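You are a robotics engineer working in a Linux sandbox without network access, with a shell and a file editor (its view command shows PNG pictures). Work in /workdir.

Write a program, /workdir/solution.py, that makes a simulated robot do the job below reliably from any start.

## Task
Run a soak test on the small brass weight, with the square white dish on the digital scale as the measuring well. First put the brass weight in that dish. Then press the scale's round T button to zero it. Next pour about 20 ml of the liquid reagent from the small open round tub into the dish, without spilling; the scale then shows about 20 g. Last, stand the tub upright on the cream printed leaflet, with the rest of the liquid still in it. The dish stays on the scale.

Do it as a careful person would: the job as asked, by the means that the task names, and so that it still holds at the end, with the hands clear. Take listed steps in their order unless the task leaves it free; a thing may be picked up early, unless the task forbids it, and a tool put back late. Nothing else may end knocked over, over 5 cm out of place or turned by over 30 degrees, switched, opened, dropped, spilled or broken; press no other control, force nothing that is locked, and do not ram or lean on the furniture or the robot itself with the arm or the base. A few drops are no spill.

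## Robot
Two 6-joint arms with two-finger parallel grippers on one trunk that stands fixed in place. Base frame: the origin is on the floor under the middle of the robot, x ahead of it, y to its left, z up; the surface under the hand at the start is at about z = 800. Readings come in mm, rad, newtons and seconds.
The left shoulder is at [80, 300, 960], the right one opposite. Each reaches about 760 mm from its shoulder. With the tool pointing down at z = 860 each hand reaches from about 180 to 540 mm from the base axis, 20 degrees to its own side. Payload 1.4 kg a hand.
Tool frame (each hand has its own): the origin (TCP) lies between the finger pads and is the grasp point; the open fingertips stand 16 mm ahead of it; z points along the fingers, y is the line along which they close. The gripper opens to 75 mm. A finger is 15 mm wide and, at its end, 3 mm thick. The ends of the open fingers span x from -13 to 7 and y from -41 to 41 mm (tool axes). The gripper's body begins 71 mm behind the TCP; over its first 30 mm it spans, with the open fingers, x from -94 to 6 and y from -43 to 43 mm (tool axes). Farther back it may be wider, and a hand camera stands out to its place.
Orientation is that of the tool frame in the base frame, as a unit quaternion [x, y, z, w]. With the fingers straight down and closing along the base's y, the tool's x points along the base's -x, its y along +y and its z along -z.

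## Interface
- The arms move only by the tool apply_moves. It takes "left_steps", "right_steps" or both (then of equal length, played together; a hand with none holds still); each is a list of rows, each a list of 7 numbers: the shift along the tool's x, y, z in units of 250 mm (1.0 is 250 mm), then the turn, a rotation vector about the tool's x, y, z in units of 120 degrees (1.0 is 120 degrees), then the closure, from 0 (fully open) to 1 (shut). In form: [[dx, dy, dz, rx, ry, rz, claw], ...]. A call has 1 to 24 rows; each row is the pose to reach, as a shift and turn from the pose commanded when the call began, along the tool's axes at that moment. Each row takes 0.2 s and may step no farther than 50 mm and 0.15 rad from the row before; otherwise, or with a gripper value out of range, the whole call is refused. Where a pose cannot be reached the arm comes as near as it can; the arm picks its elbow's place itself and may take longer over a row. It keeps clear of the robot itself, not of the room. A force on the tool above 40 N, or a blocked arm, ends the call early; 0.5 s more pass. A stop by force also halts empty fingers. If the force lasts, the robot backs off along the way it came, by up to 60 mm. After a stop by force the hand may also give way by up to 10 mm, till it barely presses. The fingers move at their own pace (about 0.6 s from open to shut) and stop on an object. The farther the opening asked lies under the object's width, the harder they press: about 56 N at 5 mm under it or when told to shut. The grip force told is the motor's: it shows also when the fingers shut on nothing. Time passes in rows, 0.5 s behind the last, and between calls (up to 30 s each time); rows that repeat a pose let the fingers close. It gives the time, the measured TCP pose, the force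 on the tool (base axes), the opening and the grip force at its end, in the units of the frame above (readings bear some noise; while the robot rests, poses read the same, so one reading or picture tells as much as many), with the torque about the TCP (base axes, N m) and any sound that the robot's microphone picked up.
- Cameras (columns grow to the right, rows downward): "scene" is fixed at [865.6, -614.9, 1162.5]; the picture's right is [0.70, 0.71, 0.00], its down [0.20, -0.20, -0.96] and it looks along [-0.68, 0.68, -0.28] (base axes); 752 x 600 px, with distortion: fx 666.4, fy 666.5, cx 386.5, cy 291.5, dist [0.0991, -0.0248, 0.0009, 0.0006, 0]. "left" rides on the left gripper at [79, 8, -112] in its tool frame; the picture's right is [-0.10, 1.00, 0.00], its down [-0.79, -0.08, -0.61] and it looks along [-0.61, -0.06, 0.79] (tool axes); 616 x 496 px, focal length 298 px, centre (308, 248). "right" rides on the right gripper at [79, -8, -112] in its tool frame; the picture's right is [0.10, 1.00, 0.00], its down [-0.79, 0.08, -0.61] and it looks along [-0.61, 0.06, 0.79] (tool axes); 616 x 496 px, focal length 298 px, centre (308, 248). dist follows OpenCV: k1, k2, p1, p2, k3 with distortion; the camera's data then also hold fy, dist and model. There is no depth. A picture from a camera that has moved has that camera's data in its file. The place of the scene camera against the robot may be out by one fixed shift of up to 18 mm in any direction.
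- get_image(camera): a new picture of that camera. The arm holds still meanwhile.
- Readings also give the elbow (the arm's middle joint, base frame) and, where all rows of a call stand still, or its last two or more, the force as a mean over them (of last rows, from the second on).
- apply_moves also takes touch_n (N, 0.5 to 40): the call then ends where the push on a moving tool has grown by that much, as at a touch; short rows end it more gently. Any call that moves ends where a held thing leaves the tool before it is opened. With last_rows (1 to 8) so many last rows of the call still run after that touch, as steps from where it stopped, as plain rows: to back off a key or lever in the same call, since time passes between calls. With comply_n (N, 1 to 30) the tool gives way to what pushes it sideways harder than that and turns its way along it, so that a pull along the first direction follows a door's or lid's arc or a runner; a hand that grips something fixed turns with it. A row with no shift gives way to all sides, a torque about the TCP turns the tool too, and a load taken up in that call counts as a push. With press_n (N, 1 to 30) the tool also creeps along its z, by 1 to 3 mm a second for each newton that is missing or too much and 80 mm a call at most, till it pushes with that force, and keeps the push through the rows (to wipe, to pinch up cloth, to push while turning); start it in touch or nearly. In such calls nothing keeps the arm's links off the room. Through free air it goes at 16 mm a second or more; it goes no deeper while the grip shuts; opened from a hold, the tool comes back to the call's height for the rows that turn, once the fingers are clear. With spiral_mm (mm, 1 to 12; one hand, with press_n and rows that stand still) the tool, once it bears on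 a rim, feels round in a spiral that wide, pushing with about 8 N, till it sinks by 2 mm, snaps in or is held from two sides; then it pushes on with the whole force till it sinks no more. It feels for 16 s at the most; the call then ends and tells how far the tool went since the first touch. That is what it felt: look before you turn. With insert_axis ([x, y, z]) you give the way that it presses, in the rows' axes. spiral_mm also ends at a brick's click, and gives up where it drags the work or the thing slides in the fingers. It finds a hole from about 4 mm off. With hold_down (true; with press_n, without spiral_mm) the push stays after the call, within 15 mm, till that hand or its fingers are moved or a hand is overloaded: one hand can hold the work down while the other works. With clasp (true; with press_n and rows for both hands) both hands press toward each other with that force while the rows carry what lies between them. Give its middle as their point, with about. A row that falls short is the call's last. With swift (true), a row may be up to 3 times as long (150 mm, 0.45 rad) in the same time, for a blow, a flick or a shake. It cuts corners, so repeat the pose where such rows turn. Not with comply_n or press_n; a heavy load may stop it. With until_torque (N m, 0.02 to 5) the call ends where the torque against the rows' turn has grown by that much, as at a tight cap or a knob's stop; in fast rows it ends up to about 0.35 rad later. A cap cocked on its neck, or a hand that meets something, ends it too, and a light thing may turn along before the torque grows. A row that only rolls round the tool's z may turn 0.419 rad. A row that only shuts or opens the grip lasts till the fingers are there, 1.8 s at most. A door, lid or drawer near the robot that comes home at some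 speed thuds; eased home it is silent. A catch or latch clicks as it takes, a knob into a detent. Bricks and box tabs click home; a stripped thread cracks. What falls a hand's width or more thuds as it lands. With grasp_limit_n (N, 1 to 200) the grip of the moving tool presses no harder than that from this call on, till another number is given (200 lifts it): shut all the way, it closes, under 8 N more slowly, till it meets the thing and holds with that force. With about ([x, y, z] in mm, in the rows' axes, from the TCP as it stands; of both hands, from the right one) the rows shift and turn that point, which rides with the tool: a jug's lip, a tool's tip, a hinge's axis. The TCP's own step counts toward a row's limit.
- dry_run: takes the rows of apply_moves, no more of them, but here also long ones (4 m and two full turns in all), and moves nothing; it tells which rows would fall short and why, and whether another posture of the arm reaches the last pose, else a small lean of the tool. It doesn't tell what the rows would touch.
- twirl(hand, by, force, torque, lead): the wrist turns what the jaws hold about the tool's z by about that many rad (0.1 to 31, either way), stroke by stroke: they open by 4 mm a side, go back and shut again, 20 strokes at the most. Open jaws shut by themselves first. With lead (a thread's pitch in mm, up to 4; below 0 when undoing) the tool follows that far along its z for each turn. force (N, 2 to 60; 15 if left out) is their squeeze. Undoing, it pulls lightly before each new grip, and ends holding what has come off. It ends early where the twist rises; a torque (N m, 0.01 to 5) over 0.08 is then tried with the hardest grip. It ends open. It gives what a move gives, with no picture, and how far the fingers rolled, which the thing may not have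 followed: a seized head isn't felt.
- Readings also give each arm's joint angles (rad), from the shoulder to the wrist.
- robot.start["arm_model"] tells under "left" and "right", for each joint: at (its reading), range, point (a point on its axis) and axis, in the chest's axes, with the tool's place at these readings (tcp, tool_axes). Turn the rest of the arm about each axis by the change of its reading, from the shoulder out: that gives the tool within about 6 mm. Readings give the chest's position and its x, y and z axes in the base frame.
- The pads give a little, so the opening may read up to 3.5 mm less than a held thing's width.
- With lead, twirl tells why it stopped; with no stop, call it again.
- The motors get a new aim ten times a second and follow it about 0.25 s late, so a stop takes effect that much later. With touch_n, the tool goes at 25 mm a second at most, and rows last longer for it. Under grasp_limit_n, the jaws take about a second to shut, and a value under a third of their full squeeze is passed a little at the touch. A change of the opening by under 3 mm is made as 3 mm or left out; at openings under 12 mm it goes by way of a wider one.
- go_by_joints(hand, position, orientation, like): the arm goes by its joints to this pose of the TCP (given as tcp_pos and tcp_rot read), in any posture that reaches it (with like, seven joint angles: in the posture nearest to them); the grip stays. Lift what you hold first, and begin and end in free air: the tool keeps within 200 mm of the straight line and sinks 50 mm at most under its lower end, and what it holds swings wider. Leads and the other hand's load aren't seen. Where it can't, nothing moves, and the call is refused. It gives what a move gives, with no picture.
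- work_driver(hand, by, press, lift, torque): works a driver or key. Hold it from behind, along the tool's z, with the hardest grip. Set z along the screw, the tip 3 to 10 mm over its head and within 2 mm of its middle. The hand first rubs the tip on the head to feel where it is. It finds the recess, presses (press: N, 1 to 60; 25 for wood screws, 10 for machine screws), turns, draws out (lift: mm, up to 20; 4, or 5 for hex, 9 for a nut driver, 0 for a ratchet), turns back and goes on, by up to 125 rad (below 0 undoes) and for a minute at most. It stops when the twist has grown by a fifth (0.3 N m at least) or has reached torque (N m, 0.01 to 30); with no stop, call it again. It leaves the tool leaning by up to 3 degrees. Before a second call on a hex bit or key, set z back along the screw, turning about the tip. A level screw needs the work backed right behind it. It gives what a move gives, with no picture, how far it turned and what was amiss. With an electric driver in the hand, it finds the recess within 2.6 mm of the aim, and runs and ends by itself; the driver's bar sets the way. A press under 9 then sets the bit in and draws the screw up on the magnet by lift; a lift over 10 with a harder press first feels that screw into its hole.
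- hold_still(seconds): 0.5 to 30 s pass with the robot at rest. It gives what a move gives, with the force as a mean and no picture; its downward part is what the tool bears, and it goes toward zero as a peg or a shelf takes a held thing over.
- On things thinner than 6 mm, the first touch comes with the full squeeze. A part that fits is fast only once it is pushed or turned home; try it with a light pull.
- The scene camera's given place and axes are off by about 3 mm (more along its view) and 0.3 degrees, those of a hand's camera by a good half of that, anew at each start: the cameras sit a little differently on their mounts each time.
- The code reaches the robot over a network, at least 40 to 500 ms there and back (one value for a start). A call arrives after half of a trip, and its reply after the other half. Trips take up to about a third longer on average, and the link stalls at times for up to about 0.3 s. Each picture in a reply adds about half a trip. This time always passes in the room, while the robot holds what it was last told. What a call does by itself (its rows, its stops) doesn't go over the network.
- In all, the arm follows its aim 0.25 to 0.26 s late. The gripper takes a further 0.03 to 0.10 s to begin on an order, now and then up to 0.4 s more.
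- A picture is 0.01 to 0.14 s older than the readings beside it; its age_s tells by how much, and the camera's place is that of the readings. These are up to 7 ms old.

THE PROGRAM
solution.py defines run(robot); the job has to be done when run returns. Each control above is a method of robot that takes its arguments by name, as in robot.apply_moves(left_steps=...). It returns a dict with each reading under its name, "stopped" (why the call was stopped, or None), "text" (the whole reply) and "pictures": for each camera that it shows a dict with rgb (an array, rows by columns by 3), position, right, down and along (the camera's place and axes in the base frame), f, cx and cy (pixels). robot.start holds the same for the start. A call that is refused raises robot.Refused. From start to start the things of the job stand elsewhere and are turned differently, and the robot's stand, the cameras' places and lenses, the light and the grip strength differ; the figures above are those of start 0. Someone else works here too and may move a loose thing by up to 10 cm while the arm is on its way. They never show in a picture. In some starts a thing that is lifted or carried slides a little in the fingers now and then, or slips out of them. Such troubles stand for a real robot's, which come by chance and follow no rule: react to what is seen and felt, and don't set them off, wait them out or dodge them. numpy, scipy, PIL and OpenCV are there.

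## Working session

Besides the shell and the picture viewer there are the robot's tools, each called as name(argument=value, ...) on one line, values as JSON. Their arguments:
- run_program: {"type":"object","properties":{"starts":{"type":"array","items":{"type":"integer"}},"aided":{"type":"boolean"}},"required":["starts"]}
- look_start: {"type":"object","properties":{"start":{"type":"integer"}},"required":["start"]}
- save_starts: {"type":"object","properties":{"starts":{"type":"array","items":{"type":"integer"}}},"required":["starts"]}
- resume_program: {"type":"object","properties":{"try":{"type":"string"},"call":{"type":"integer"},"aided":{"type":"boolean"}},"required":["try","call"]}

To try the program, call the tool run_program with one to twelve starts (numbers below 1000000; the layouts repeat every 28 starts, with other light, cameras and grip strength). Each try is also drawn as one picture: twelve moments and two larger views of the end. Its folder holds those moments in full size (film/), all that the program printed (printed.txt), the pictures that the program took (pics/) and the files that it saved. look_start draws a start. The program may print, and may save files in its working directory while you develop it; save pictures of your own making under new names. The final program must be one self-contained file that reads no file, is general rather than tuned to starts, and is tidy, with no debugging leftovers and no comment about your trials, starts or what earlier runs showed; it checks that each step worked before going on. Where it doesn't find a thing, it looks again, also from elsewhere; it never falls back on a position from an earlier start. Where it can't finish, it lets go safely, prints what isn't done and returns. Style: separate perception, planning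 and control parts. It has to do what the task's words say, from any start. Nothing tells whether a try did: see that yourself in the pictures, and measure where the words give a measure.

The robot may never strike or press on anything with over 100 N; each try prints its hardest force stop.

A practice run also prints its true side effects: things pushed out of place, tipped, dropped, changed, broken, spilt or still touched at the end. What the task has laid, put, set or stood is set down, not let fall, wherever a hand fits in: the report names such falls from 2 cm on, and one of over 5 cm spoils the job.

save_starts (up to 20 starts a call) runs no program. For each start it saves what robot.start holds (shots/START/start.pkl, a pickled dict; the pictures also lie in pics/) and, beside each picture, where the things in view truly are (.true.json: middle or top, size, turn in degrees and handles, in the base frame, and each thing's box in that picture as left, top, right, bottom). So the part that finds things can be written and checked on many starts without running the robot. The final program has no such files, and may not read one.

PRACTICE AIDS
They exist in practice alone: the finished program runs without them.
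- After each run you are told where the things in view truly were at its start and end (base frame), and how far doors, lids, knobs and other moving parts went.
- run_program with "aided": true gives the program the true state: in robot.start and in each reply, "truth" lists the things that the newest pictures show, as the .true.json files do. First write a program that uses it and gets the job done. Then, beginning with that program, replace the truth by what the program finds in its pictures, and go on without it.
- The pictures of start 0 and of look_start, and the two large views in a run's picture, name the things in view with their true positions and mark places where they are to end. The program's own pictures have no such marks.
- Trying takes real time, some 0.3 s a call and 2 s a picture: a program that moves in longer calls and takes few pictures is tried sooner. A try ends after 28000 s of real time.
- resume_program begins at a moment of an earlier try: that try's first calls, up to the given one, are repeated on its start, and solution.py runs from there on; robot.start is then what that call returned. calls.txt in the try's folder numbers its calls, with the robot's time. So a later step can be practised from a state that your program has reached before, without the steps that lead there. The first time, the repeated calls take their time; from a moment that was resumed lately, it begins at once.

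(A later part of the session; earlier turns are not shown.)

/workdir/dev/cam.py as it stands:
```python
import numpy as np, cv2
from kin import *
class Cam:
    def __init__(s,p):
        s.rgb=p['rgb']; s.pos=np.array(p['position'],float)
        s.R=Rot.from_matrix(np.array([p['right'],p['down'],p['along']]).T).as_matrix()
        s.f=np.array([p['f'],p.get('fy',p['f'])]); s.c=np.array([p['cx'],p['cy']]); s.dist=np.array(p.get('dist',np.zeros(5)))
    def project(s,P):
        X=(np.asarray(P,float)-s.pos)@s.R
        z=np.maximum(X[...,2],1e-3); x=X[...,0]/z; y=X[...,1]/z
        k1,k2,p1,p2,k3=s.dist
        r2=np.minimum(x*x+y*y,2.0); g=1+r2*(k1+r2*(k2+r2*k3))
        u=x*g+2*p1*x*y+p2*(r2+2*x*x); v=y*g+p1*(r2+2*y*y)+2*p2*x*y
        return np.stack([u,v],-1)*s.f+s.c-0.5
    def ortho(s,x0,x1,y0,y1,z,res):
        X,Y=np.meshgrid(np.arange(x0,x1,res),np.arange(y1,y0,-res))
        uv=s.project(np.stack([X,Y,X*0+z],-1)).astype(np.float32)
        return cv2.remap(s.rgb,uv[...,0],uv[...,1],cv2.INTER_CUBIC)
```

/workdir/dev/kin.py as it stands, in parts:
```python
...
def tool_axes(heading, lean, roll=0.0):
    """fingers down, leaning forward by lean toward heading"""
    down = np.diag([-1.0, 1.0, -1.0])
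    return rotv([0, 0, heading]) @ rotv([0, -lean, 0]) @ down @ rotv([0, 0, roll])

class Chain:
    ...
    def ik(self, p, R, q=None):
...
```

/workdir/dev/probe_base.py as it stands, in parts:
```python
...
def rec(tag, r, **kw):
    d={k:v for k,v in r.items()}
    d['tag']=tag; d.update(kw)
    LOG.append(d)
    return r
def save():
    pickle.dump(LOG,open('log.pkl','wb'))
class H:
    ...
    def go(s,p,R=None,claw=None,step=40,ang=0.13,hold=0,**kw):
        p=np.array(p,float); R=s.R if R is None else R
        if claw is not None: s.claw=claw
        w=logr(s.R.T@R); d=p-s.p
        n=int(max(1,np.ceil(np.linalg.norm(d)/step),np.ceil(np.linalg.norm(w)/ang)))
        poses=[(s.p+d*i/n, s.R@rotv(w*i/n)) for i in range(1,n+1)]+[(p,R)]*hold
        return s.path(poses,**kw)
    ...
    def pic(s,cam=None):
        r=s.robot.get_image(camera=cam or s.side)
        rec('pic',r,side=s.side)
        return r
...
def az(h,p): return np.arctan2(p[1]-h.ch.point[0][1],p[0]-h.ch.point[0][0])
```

View /workdir/pics/m1.png

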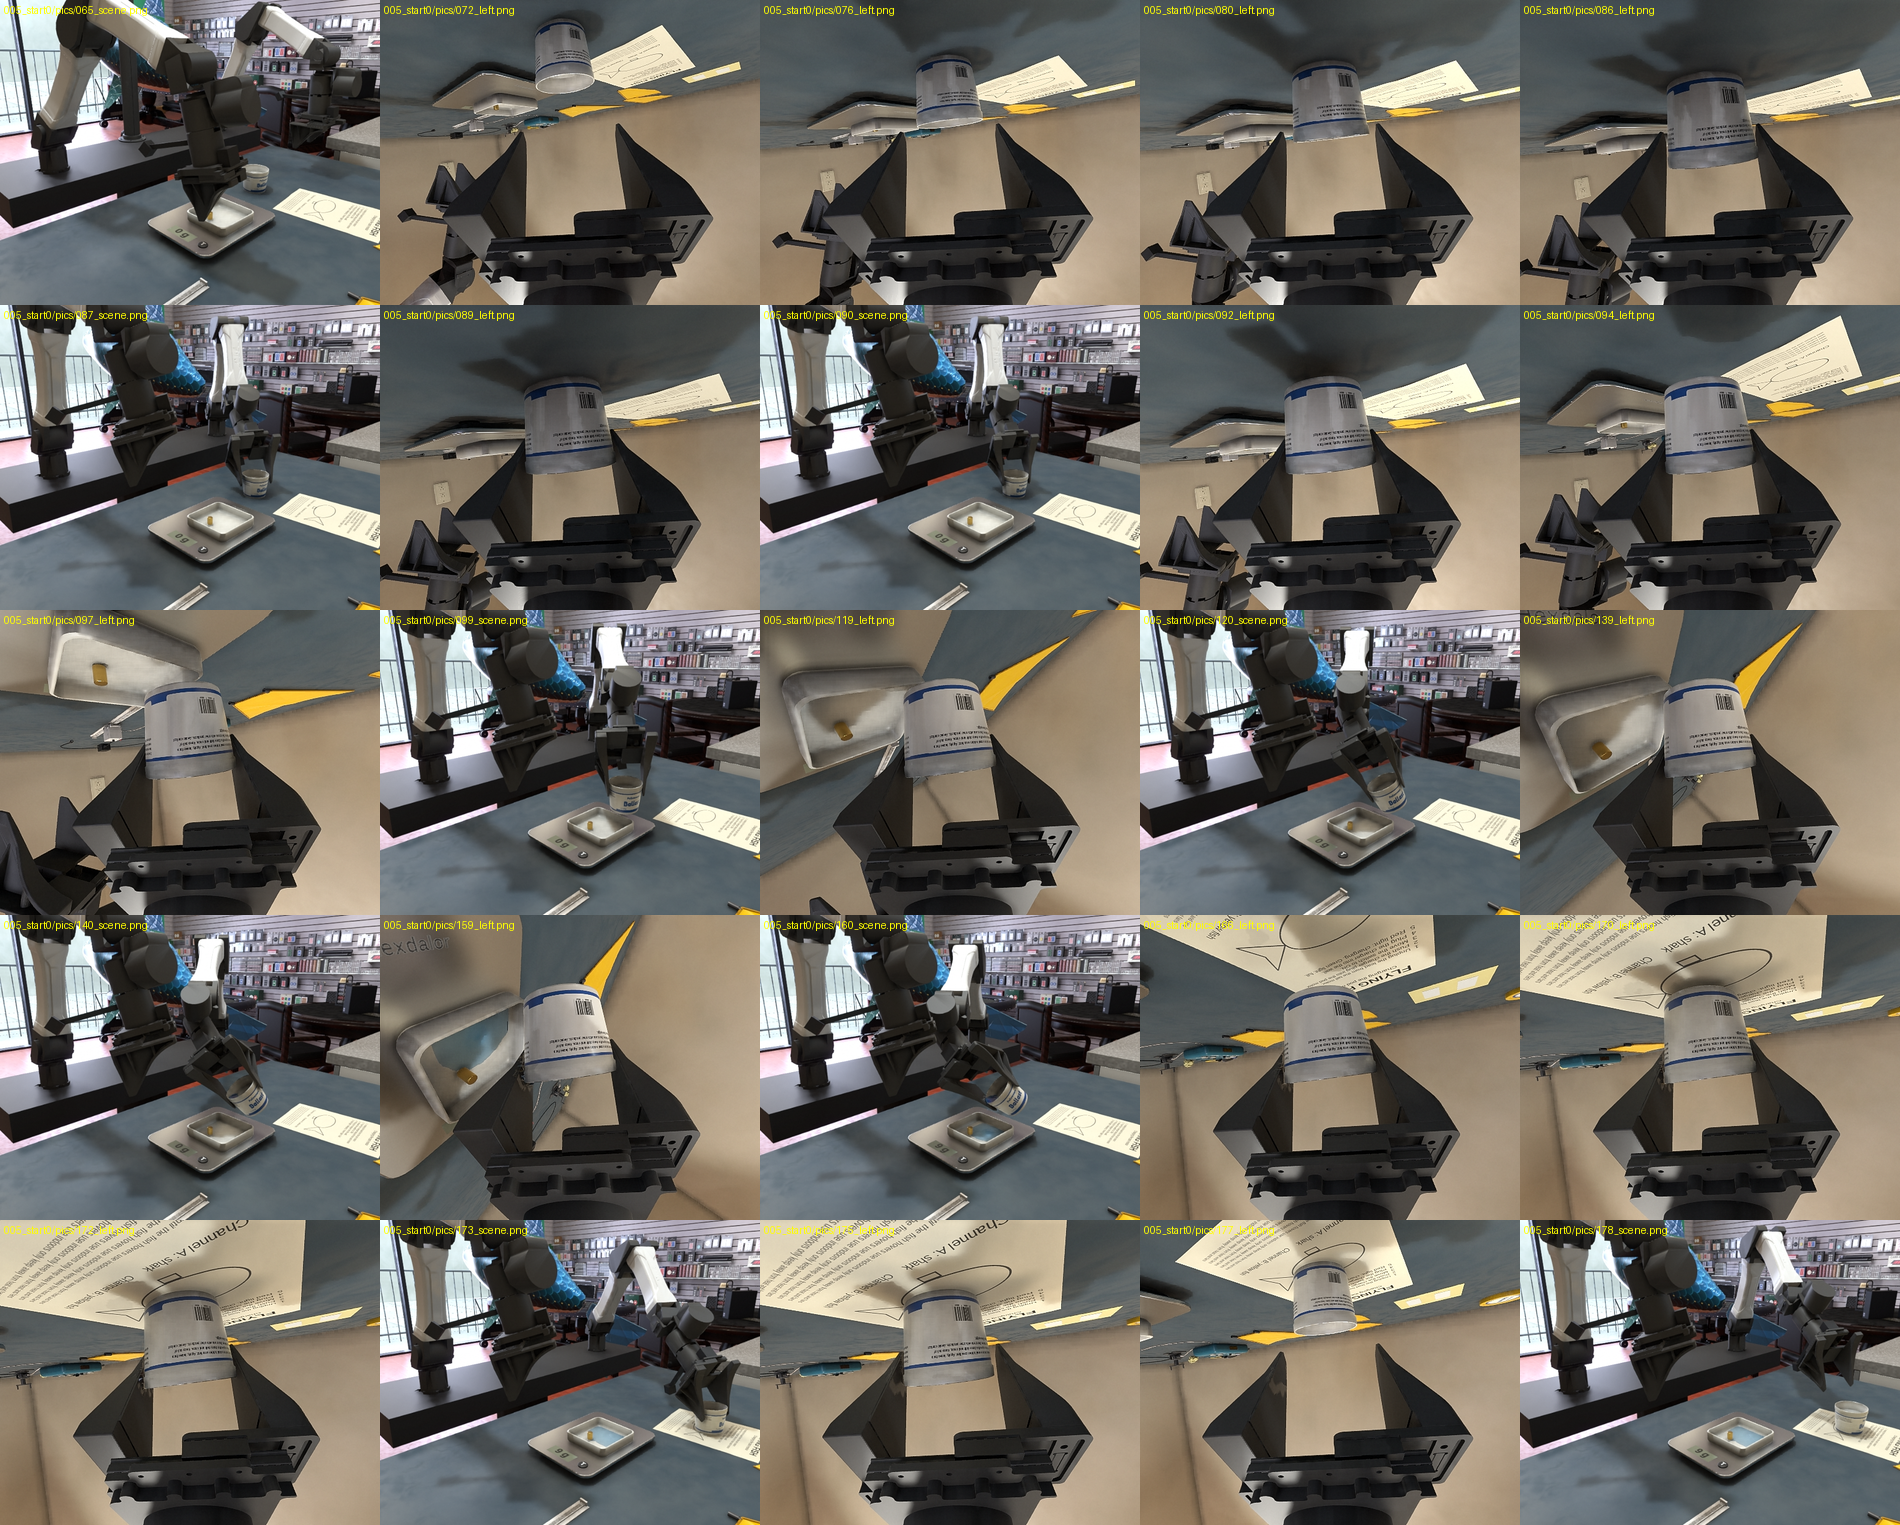

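View /workdir/pics/m.png

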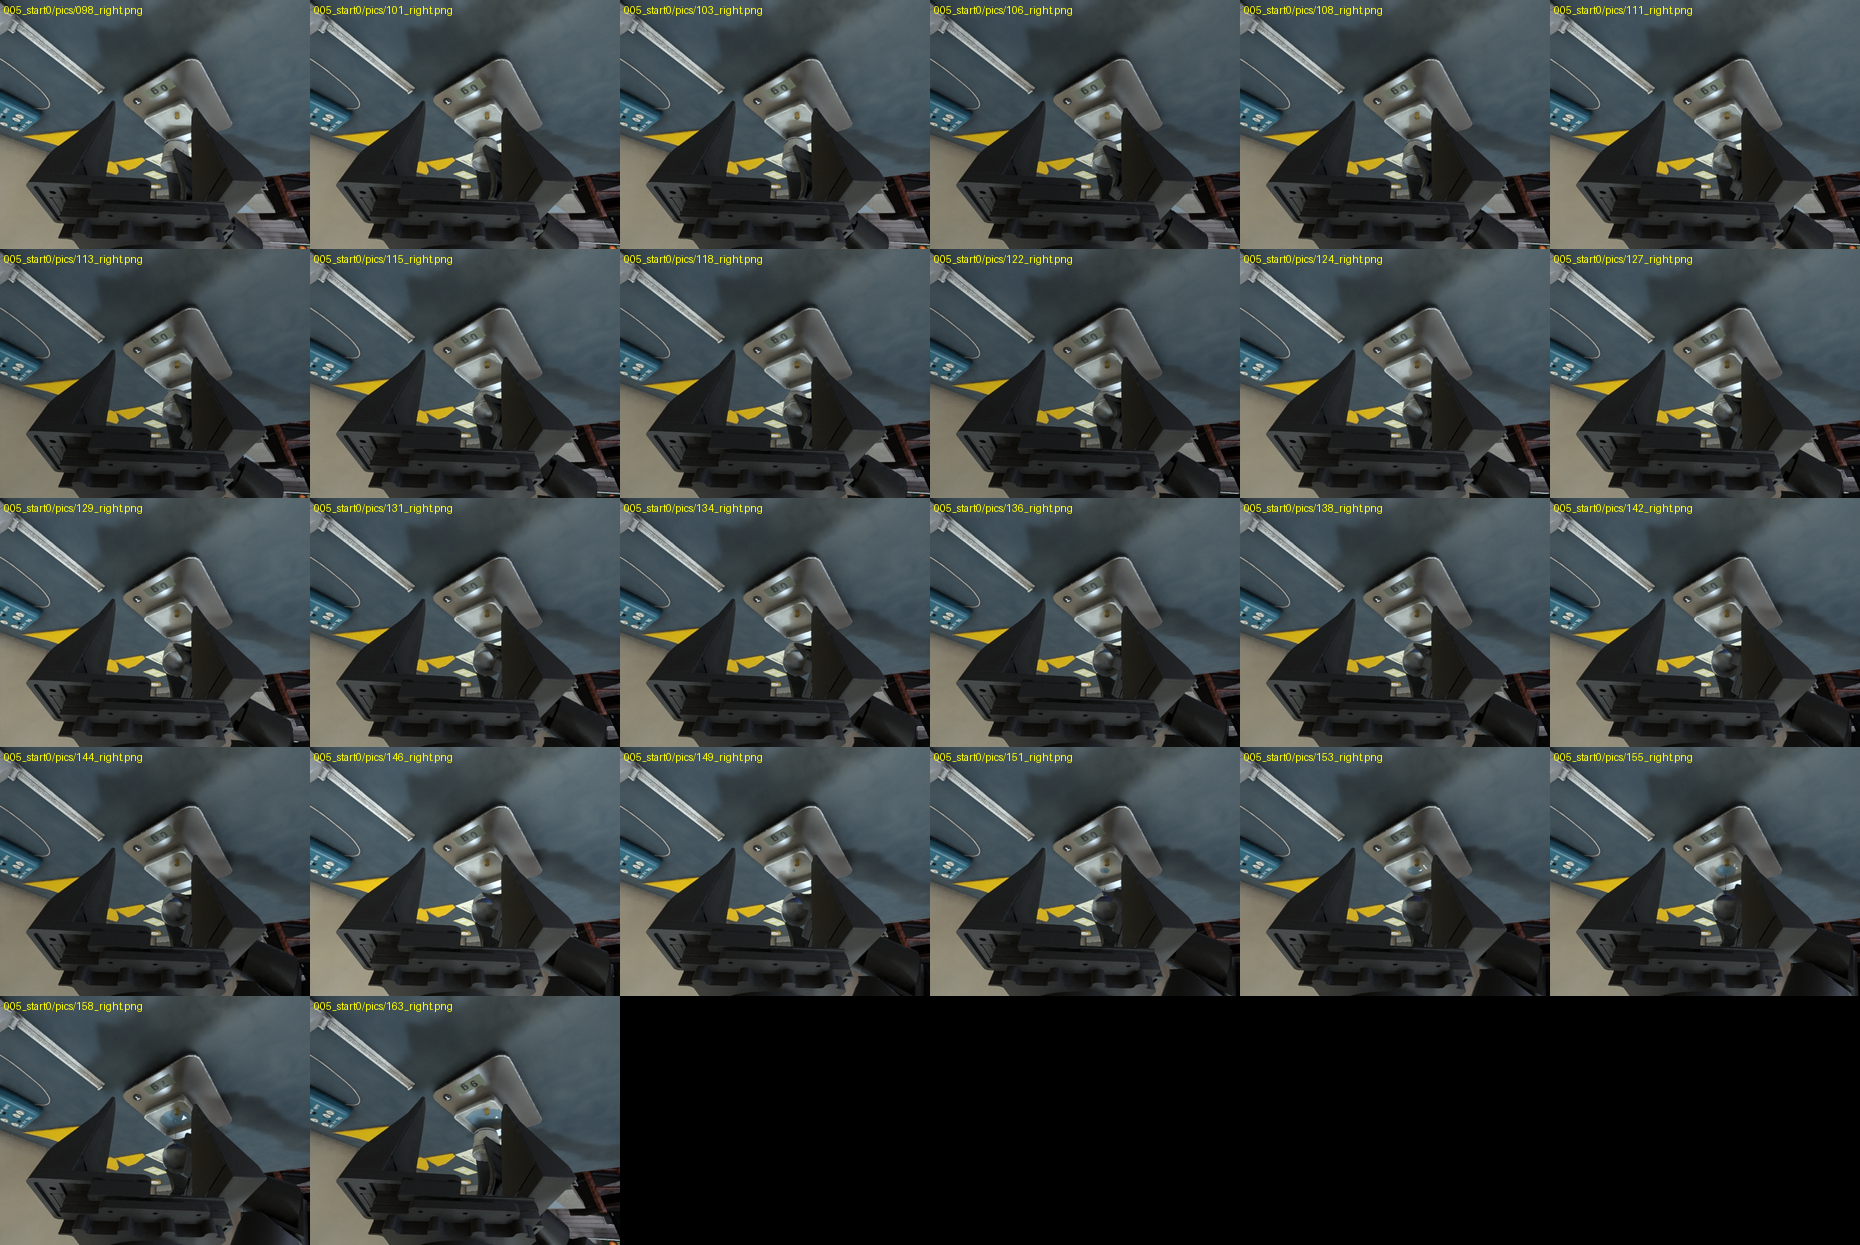

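```bash
cd /workdir; python3 -c "
from PIL import Image
import numpy as np
P='runs/005_start0/pics/'
def g(im): return Image.fromarray((255*(np.array(im)/255.)**0.6).astype('uint8'))
im=Image.new('RGB',(1800,1200))
im.paste(g(Image.open(P+'159_left.png').crop((130,130,330,330)).resize((600,600),Image.LANCZOS)),(0,0))
im.paste(g(Image.open(P+'177_left.png').crop((130,150,330,350)).resize((600,600),Image.LANCZOS)),(600,0))
im.paste(g(Image.open(P+'080_left.png').crop((130,150,330,350)).resize((600,600),Image.LANCZOS)),(1200,0))
im.paste(g(Image.open(P+'160_scene.png').crop((350,280,550,480)).resize((600,600),Image.LANCZOS)),(0,600))
im.paste(g(Image.open(P+'158_right.png').crop((250,160,450,360)).resize((600,600),Image.LANCZOS)),(600,600))
im.paste(g(Image.open(P+'120_scene.png').crop((350,280,550,480)).resize((600,600),Image.LANCZOS)),(1200,600))
im.save('pics/z.png')"
```

```text
(no output)
```

View /workdir/pics/z.png

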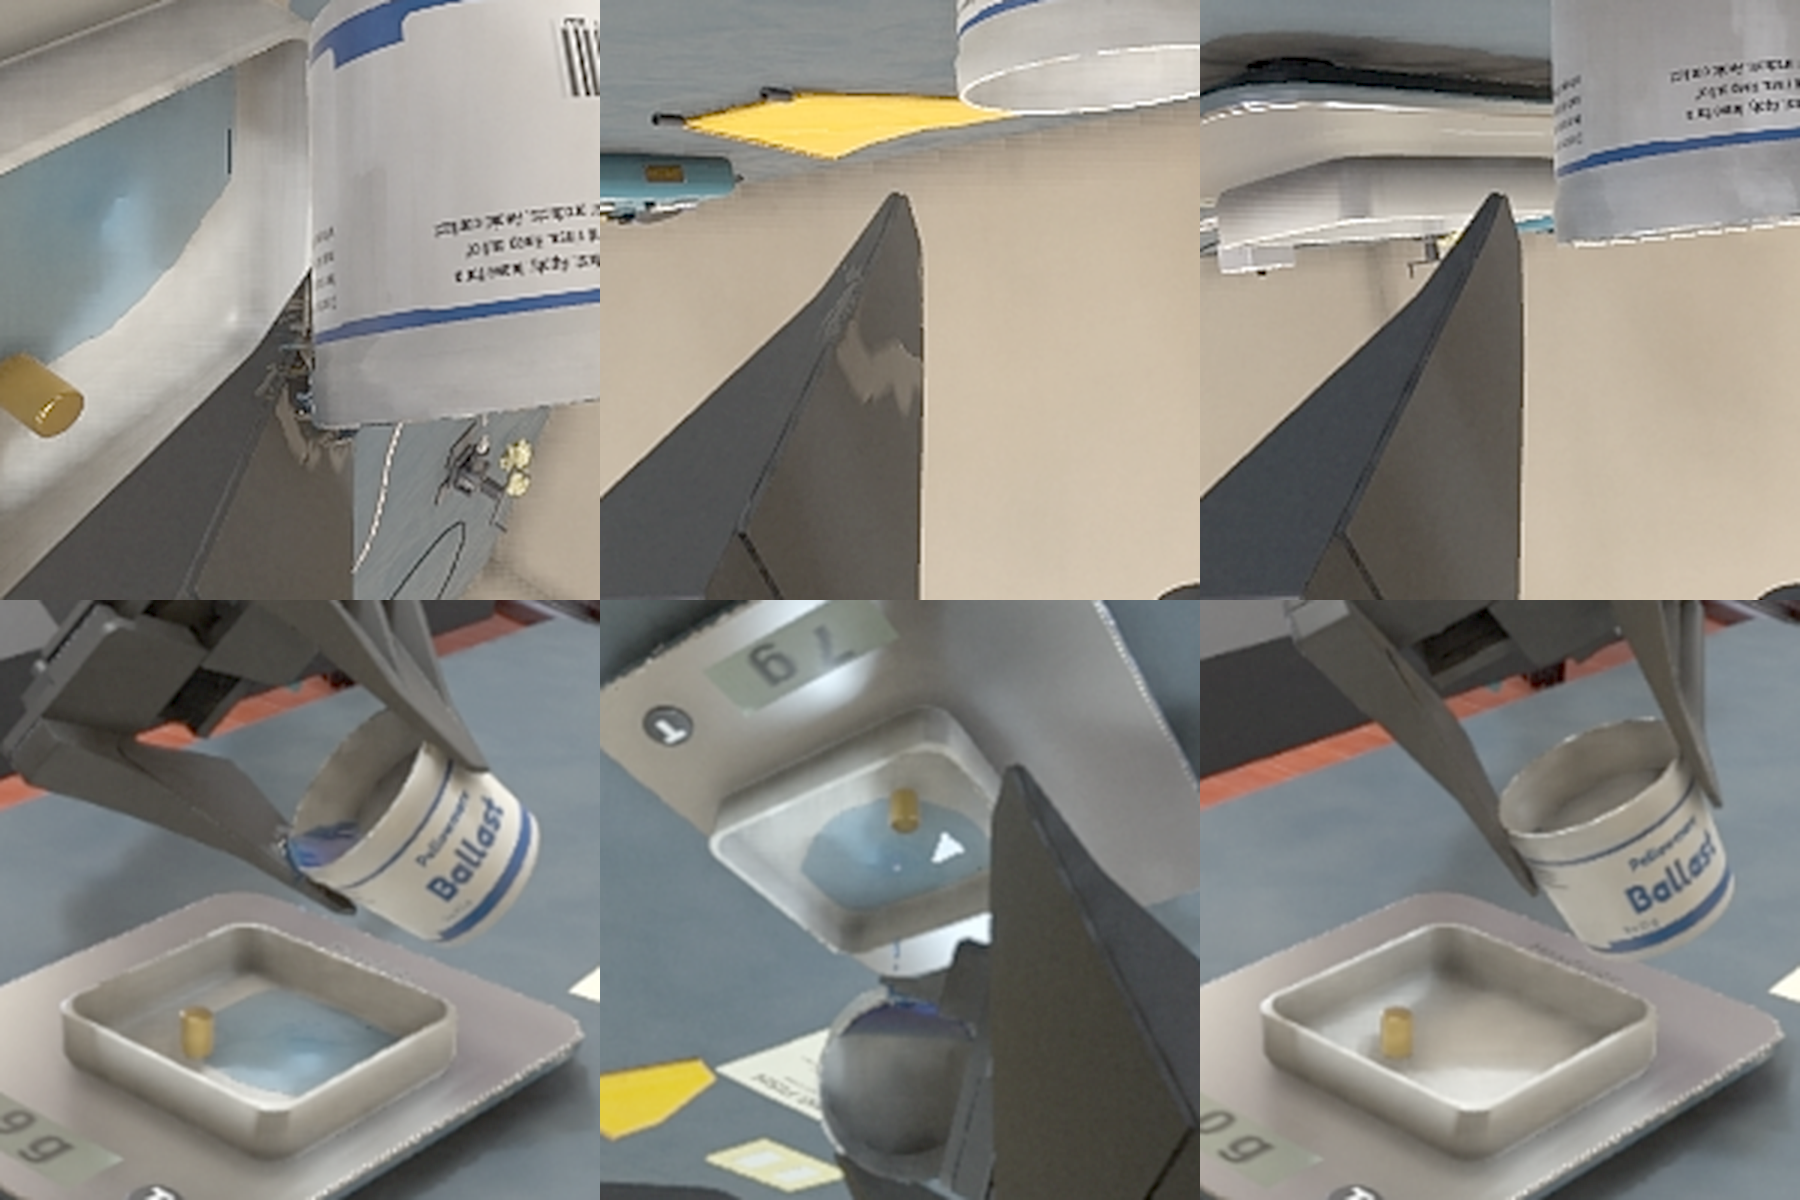

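```bash
cd /workdir/dev; python3 - <<'E'
from cam import *
L=pickle.load(open('../runs/005_start0/log.pkl','rb'))
ims=[]
def plane(c,tp,tR,y,res=0.2):
    X,Z=np.meshgrid(np.arange(-100,50,res),np.arange(-90,40,res))
    P=np.stack([X,X*0+y,Z],-1)@tR.T+tp
    uv=c.project(P).astype(np.float32)
    im=cv2.remap(c.rgb,uv[...,0],uv[...,1],cv2.INTER_CUBIC)
    im=(255*(im/255.)**0.6).astype('uint8')
    for x in range(-100,50,10):
        for z in range(-90,40,10):
            cv2.circle(im,(int((x+100)/res),int((z+90)/res)),3 if (x,z)==(0,0) else 1,(255,0,0),-1)
    return im
n=0
for l in L:
    if l['tag']=='move': last=l
    if l['tag']=='pic' and 'left' in l['pictures']:
        n+=1
        if n==1:
            c=Cam(l['pictures']['left']); tp=np.array(last['left_tcp_pos']); tR=Rot.from_quat(last['left_tcp_rot']).as_matrix()
            print(tR.T@(c.pos-tp), (tR.T@c.R).T)
            ims=[plane(c,tp,tR,-37.5),plane(c,tp,tR,37.5)]
cv2.imwrite('../pics/z.png',np.hstack(ims)[...,::-1])
E
```

```text
[  78.85412862    9.23568024 -112.25835653] [[-0.09714714  0.99526545  0.00301838]
 [-0.78708926 -0.07497037 -0.61226623]
 [-0.60914114 -0.06185565  0.79064591]]
```

View /workdir/pics/z.png

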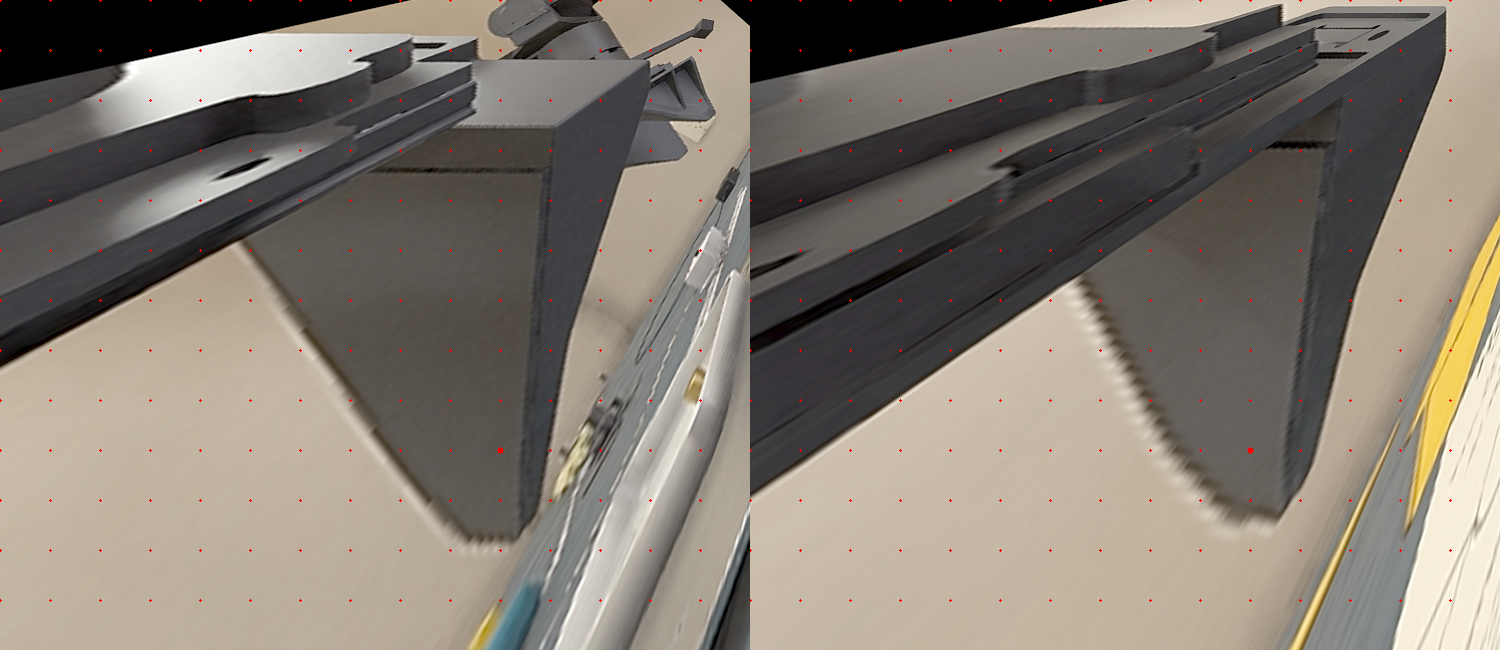

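```bash
cd /workdir/dev; python3 - <<'E'
from kin import *
st=pickle.load(open('../shots/0/start.pkl','rb'))
D=np.radians
c=Chain(st,'left')
for lean in [-15,0,10,20,30]:
    row=[]
    for r in [150,200,250,300,350,400,450,500,550]:
        zs=[z for z in range(820,1250,20) if c.ik(np.array([60.+r,300,z]),tool_axes(0,D(lean)))[1]<1]
        row.append((r,min(zs),max(zs)) if zs else (r,))
    print(lean,row)
E
cat > p4.py <<'E'
def run(robot):
    rec('start',robot.start)
    T={t['name']:t for t in robot.start['truth']}
    try: job(robot,T)
    finally: save()
def look(h,target,dist,elev,dh=0,row=120,lean=None):
    target=np.array(target,float)
    hd=az(h,target)+D(dh)
    off=np.arctan((248-row)/298)
    ln=D(90-elev)+off-D(37.6)
    A=tool_axes(hd,ln)
    cam=target+dist*np.array([-np.cos(hd)*np.cos(D(elev)),-np.sin(hd)*np.cos(D(elev)),np.sin(D(elev))])
    p=cam-A@[79,0,-112]
    q,e=h.ch.ik(p,A)
    if e>1 or p[2]<890: print('skip',target,dist,elev,dh); return
    h.go(p,A); h.pic()
def job(robot,T):
    w=np.array(T['brass ballast weight']['centre']); d=np.array(T['parts dish']['centre']); t=np.array(T['ballast tub']['centre']); lf=np.array(T['instruction leaflet']['centre'])
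    s=d+[-20,0,-11]; disp=s+[0,-86,0]
    R=H(robot,'right'); L=H(robot,'left')
    R.go(R.p+[0,0,80]); L.go(L.p+[0,0,80])
    R.go((300,-300,1080),tool_axes(0,D(14))); R.pic()
    R.go((340,-220,1110),tool_axes(D(20),D(24))); R.pic()
    look(R,s,330,60); look(R,s,300,50,25); look(R,s,300,55,-25);look(R,s,300,35); look(R,disp,220,55,30); look(R,disp,250,45)
    look(R,w,230,70)
    R.go((300,-400,1050),tool_axes(0,0.3))
    L.go((290,200,1080),tool_axes(D(-25),D(14))); L.pic()
    L.go((330,120,1110),tool_axes(D(-35),D(28))); L.pic()
    look(L,t,260,65); look(L,t,220,45)
    look(L,s,350,50); look(L,s,300,35,20); look(L,s,300,35,-25); look(L,lf,300,50); look(L,lf,250,33)
E
cat kin.py probe_base.py p4.py > ../solution.py
```

```text
-15 [(150, 820, 980), (200, 820, 980), (250, 820, 960), (300, 820, 940), (350, 820, 900), (400, 820, 840), (450,), (500,), (550,)]
0 [(150, 820, 1020), (200, 820, 1020), (250, 820, 1020), (300, 820, 1020), (350, 820, 1000), (400, 820, 960), (450, 820, 900), (500,), (550,)]
10 [(150, 820, 1040), (200, 820, 1060), (250, 820, 1060), (300, 820, 1060), (350, 820, 1040), (400, 820, 1020), (450, 820, 980), (500, 820, 900), (550,)]
20 [(150, 820, 1080), (200, 820, 1100), (250, 820, 1100), (300, 820, 1100), (350, 820, 1100), (400, 820, 1080), (450, 820, 1040), (500, 820, 980), (550, 820, 880)]
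30 [(150, 820, 1120), (200, 820, 1140), (250, 820, 1140), (300, 820, 1160), (350, 820, 1140), (400, 820, 1120), (450, 820, 1100), (500, 820, 1060), (550, 820, 980)]
```

run_program(starts=[101,102,103,104,105,106,107,108,109,110,111,113], aided=true)

```text
start 101: the program ran to its end; ended at 40 s after 33 calls; force stops 0; side effects: none; picture: runs/006_start101/film.png
truly, at the start (base frame, mm): brass ballast weight middle [330.0, -399.0, 807.0], turned -51.0 degrees; parts dish middle [570.0, -200.0, 829.0], turned 0.0 degrees; kitchen scale tare button middle [605.0, -286.0, 819.0], slid to -0.0 (shut 0.0, open 2.0); ballast tub middle [504.0, -25.0, 829.0], turned -91.0 degrees; instruction leaflet middle [690.0, 40.0, 800.0], its own corners [[578.0, 104.0, 800.0], [593.0, -46.0, 800.0], [802.0, -24.0, 800.0], [787.0, 126.0, 800.0]], 100% lying open; kitchen scale middle [550.0, -200.0, 809.0], turned 0.0 degrees; pod motor middle [664.0, -514.0, 823.0], turned 0.0 degrees; toothed track middle [660.0, -515.0, 802.0], slid to -0.0 (shut -130.0, open 140.0); tail lead middle [784.0, -496.0, 804.0]; sponge middle [790.0, 510.0, 876.0]
truly, at the end (base frame, mm): brass ballast weight middle [330.0, -399.0, 807.0], turned -51.0 degrees; parts dish middle [570.0, -200.0, 829.0], turned 0.0 degrees; kitchen scale tare button middle [605.0, -286.0, 819.0], slid to -0.0 (shut 0.0, open 2.0); ballast tub middle [504.0, -25.0, 829.0], turned -91.0 degrees; instruction leaflet middle [690.0, 40.0, 800.0], its own corners [[578.0, 104.0, 800.0], [593.0, -46.0, 800.0], [802.0, -24.0, 800.0], [787.0, 126.0, 800.0]], 100% lying open; kitchen scale middle [550.0, -200.0, 809.0], turned 0.0 degrees; sticky tab middle [883.0, 128.0, 801.0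], turned 8.0 degrees; release card middle [880.0, 150.0, 800.0], turned 8.0 degrees; sticky tab middle [877.0, 172.0, 801.0], turned 8.0 degrees; yellow side fin middle [876.0, -5.0, 801.0], turned 80.0 degrees; yellow side fin middle [994.0, -17.0, 801.0], turned 105.0 degrees; pod motor middle [664.0, -514.0, 823.0], turned 0.0 degrees
truly, parts that move: kitchen scale tare button slides from 0 (shut) to 2 (open) mm: -0 at the start, -0 to -0 on the way, -0 at the end; toothed track slides from -130 (shut) to 140 (open) mm: -0 at the start, -0 to -0 on the way, -0 at the end; pod power switch slides from 0 (shut) to 6 (open) mm: 0 at the start, 0 to 0 on the way, 0 at the end; tail left key slides from 0 (shut) to 2 (open) mm: -0 at the start, -0 to -0 on the way, -0 at the end; tail right key slides from 0 (shut) to 2 (open) mm: -0 at the start, -0 to -0 on the way, -0 at the end; battery lid turns from 0 (shut) to 105 (open) degrees: -0 at the start, -0 to -0 on the way, -0 at the end; dive key slides from 0 (shut) to 2 (open) mm: -0 at the start, -0 to -0 on the way, -0 at the end; battery lid catch slides from 0 (shut) to 7 (open) mm: 0 at the start, 0 to 0 on the way, 0 at the end
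right t 1.2 cmd [ 397.7 -297.   964.6] err [-2.   0.4 -5.5] [-0.   0.8  0. ] F [-6.5, 0.5, -3.6] w 75.0 0.0 None []
left t 2.4 cmd [396.1 297.3 966.2] err [-2.3 -0.5 -5.1] [ 0.   0.9 -0.1] F [-4.1, 0.0, -3.5] w 75.0 0.0 None []
right t 4.0 cmd [ 300. -300. 1080.] err [ 2.2  1.  -1.8] [0.2 0.3 0.1] F [2.6, -0.8, -0.8] w 75.0 0.0 None []
right t 6.1 cmd [ 340. -220. 1110.] err [-1.  -0.6  0.1] [-0.1  0.3 -0.3] F [1.1, 1.4, 0.2] w 75.0 0.1 None []
right t 8.4 cmd [ 492.5 -211.8 1017.2] err [-1.9  1.7  0.3] [ 0.3 -0.6  0.5] F [-11.4, -1.5, -6.6] w 75.0 0.0 None []
right t 10.6 cmd [ 491.2 -243.6  981. ] err [-0.4  2.  -5. ] [-0.4  0.7 -0.2] F [7.5, 1.2, 3.4] w 75.0 0.1 None []
right t 13.3 cmd [ 493.  -186.4  986.8] err [ 0.  -1.   2.2] [ 0.2 -0.3 -0. ] F [-8.6, -3.2, -4.5] w 75.0 0.0 None []
right t 15.6 cmd [ 439.4 -222.6  956.6] err [ 0.3  1.3 -1.4] [ 0.   0.6 -0.1] F [4.4, 2.6, 2.0] w 75.0 0.0 None []
right t 17.7 cmd [ 539.1 -292.7  921.3] err [-0.  -0.2  4.3] [-0.  -0.5 -0.3] F [-10.9, 0.9, -2.6] w 75.0 0.0 None []
right t 20.1 cmd [ 498.3 -287.5  938.7] err [-0.5 -1.7 -3.5] [ 0.4  0.5 -0. ] F [9.1, -0.6, 0.8] w 75.0 0.1 None []
right t 22.4 cmd [ 340.3 -402.8  919.4] err [3.2 0.5 1.3] [ 0.2  0.  -0.1] F [1.4, -0.1, 0.4] w 75.0 0.0 None []
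right t 24.5 cmd [ 300. -400. 1050.] err [ 1.8  0.9 -1.8] [-0.1  0.6 -0.4] F [-1.2, 0.1, -3.1] w 75.0 0.1 None []
left t 26.4 cmd [ 290.  200. 1080.] err [ 1.3  0.  -3.8] [-0.1  0.5  0.1] F [-1.6, 1.6, -3.9] w 75.0 0.1 None []
left t 28.4 cmd [ 330.  120. 1110.] err [-3.6  2.7  0.4] [0.2 0.5 0.1] F [0.9, 0.8, 0.3] w 75.0 0.0 None []
skip [504. -25. 829.] 260 65 0
left t 31.1 cmd [479.4  -7.  928.5] err [-2.2  2.4  2.7] [0.2 0.3 0.1] F [-1.0, 1.2, 0.7] w 75.0 0.1 None []
skip [ 550. -200.  818.] 350 50 0
left t 33.5 cmd [ 448.2 -151.3  956.6] err [-1.7 -1.4  6.7] [-0.4 -0.  -0.4] F [-4.7, 6.2, -1.0] w 75.0 0.1 None []
left t 36.2 cmd [512.5 -93.6 956.6] err [-4.9 -1.4 -3. ] [0.9 0.4 1.5] F [0.9, -1.2, 0.1] w 75.0 0.0 None []
skip [690.  40. 800.] 300 50 0
left t 39.0 cmd [620.   68.9 907.3] err [-10.8  -1.2  -5.1] [0.2 0.3 0.6] F [-12.4, 6.1, -1.0] w 75.0 0.1 None []

start 102: the program ran to its end; ended at 43 s after 37 calls; force stops 0; side effects: none; picture: runs/006_start102/film.png
truly, at the start (base frame, mm): brass ballast weight middle [310.0, -359.0, 807.0], turned 6.0 degrees; parts dish middle [520.0, -150.0, 829.0], turned 0.0 degrees; kitchen scale tare button middle [555.0, -236.0, 819.0], slid to -0.0 (shut 0.0, open 2.0); ballast tub middle [459.0, 172.0, 829.0], turned -100.0 degrees; instruction leaflet middle [640.0, 90.0, 800.0], its own corners [[528.0, 154.0, 800.0], [543.0, 4.0, 800.0], [752.0, 26.0, 800.0], [737.0, 176.0, 800.0]], 100% lying open; kitchen scale middle [500.0, -150.0, 809.0], turned 0.0 degrees; toothed track middle [610.0, -465.0, 802.0], slid to -0.0 (shut -130.0, open 140.0); tail lead middle [734.0, -446.0, 804.0]; sponge middle [740.0, 560.0, 876.0]
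truly, at the end (base frame, mm): brass ballast weight middle [310.0, -359.0, 807.0], turned 6.0 degrees; parts dish middle [520.0, -150.0, 829.0], turned 0.0 degrees; kitchen scale tare button middle [555.0, -236.0, 819.0], slid to -0.0 (shut 0.0, open 2.0); ballast tub middle [459.0, 172.0, 829.0], turned -100.0 degrees; instruction leaflet middle [640.0, 90.0, 800.0], its own corners [[528.0, 154.0, 800.0], [543.0, 4.0, 800.0], [752.0, 26.0, 800.0], [737.0, 176.0, 800.0]], 100% lying open; sticky tab middle [833.0, 178.0, 801.0], turned 8.0 degrees; kitchen scale middle [500.0, -150.0, 809.0], turned 0.0 degrees; release card middle [830.0, 200.0, 800.0], turned 8.0 degrees; sticky tab middle [827.0, 222.0, 801.0], turned 8.0 degrees; yellow side fin middle [826.0, 45.0, 801.0], turned 80.0 degrees; pod motor middle [614.0, -464.0, 823.0], turned 0.0 degrees; toothed track middle [610.0, -465.0, 802.0], slid to -0.0 (shut -130.0, open 140.0); yellow side fin middle [944.0, 33.0, 801.0], turned 105.0 degrees; lid middle [940.0, 340.0, 805.0], turned 0.0 degrees
truly, parts that move: kitchen scale tare button slides from 0 (shut) to 2 (open) mm: -0 at the start, -0 to -0 on the way, -0 at the end; toothed track slides from -130 (shut) to 140 (open) mm: -0 at the start, -0 to -0 on the way, -0 at the end; tail left key slides from 0 (shut) to 2 (open) mm: -0 at the start, -0 to -0 on the way, -0 at the end; tail right key slides from 0 (shut) to 2 (open) mm: -0 at the start, -0 to -0 on the way, -0 at the end; battery lid turns from 0 (shut) to 105 (open) degrees: -0 at the start, -0 to -0 on the way, -0 at the end; climb key slides from 0 (shut) to 2 (open) mm: -0 at the start, -0 to -0 on the way, -0 at the end; dive key slides from 0 (shut) to 2 (open) mm: -0 at the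 start, -0 to -0 on the way, -0 at the end; channel switch slides from 0 (shut) to 8 (open) mm: 8 at the start, 8 to 8 on the way, 8 at the end
right t 1.1 cmd [ 397.2 -300.   962.6] err [-1.5 -0.1 -5.7] [-0.1  1.   0.1] F [-0.2, -0.5, -2.8] w 74.9 0.0 None []
left t 2.3 cmd [397.7 299.9 964.7] err [-2.1  0.  -7. ] [0.  0.7 0. ] F [-3.4, -1.4, -3.0] w 74.9 0.0 None []
right t 4.0 cmd [ 300. -300. 1080.] err [ 6.9 -0.3  2.4] [-0.1 -1.3 -0. ] F [3.8, -1.7, 4.6] w 74.9 0.0 None []
right t 5.8 cmd [ 340. -220. 1110.] err [-3.8 -1.4 -1.2] [-0.2  0.3 -0.9] F [-2.5, -2.5, -3.6] w 74.9 0.1 None []
right t 7.8 cmd [ 444.4 -169.  1017.2] err [ 0.3 -1.1  1.3] [ 0.3 -0.7  0.3] F [-9.2, -3.5, -5.5] w 74.9 0.1 None []
right t 10.1 cmd [ 447.2 -200.7  981. ] err [-0.3  0.5 -3.1] [-0.7  0.8 -0.5] F [4.5, 1.9, 2.3] w 74.9 0.0 None []
right t 12.9 cmd [ 441.7 -143.7  986.8] err [-0.3 -0.9  1.3] [ 0.2 -0.3  0.4] F [-8.2, -4.2, -4.9] w 74.9 0.1 None []
right t 15.2 cmd [ 393.2 -186.4  956.6] err [-0.6  0.3 -2.4] [-0.4  0.6 -0.5] F [-0.5, 0.0, -1.3] w 74.9 0.1 None []
right t 17.2 cmd [ 490.  -243.9  921.3] err [-1.  -0.1  0.9] [-0.1 -0.6 -0. ] F [-8.8, 0.5, -2.5] w 74.9 0.1 None []
right t 19.6 cmd [ 448.8 -243.4  938.7] err [-0.1 -0.2 -3.3] [-0.1  0.8  0.1] F [7.8, 0.6, 1.0] w 74.9 0.1 None []
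right t 21.8 cmd [ 320.7 -361.5  919.4] err [4.8 1.3 0.8] [ 0.1 -0.   0.2] F [5.0, -0.2, 0.4] w 74.9 0.0 None []
right t 24.1 cmd [ 300. -400. 1050.] err [ 1.5  1.7 -3. ] [-0.1  0.6 -0.1] F [-1.7, 1.1, -3.4] w 74.9 0.1 None []
left t 25.9 cmd [ 290.  200. 1080.] err [ 1.8 -2.1 -3.6] [-0.   0.6 -0.3] F [0.5, 0.9, -1.6] w 74.9 0.1 None []
left t 27.9 cmd [ 330.  120. 1110.] err [-2.3  2.3 -1.3] [0.3 0.5 0.4] F [0.0, 0.0, 0.1] w 74.9 0.1 None []
left t 30.1 cmd [448.  175.5 969.2] err [-2.1  1.1  1. ] [-0.2 -0.2 -0.4] F [-6.0, 1.8, -2.4] w 74.9 0.0 None []
left t 32.0 cmd [430.  181.3 928.5] err [ 0.  -0.5 -1. ] [ 0.2  0.6 -0.2] F [5.6, -1.7, 1.6] w 74.9 0.0 None []
skip [ 500. -150.  818.] 350 50 0
left t 34.9 cmd [ 398.3 -101.1  956.6] err [-3.   1.1  3.5] [-0.2 -0.2 -0.4] F [-4.9, 9.1, -2.7] w 74.9 0.1 None []
left t 37.5 cmd [462.6 -43.5 956.6] err [-0.5  0.2  1.1] [-0.1 -0.1  0.3] F [-6.3, 2.8, -1.5] w 74.9 0.0 None []
left t 40.4 cmd [571.2 114.9 963. ] err [-0.1  1.2  4.4] [-0.3 -0.7 -0.6] F [-5.1, 0.3, 0.4] w 74.9 0.1 None []
left t 42.3 cmd [568.8 115.8 907.3] err [-0.2  1.  -5.6] [ 0.4  1.1 -0.3] F [7.8, -3.3, -0.5] w 74.9 0.2 None []

start 103: the program ran to its end; ended at 40 s after 39 calls; force stops 0; side effects: none; picture: runs/006_start103/film.png
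truly, at the start (base frame, mm): brass ballast weight middle [360.0, -289.0, 807.0], turned -116.0 degrees; parts dish middle [520.0, -100.0, 829.0], turned 0.0 degrees; kitchen scale tare button middle [555.0, -186.0, 819.0], slid to -0.0 (shut 0.0, open 2.0); ballast tub middle [456.0, 112.0, 829.0], turned -177.0 degrees; instruction leaflet middle [640.0, 140.0, 800.0], its own corners [[528.0, 204.0, 800.0], [543.0, 54.0, 800.0], [752.0, 76.0, 800.0], [737.0, 226.0, 800.0]], 100% lying open; kitchen scale middle [500.0, -100.0, 809.0], turned 0.0 degrees; toothed track middle [610.0, -415.0, 802.0], slid to -0.0 (shut -130.0, open 140.0); sticky tab middle [827.0, 272.0, 801.0], turned 8.0 degrees; release card middle [830.0, 250.0, 800.0], turned 8.0 degrees
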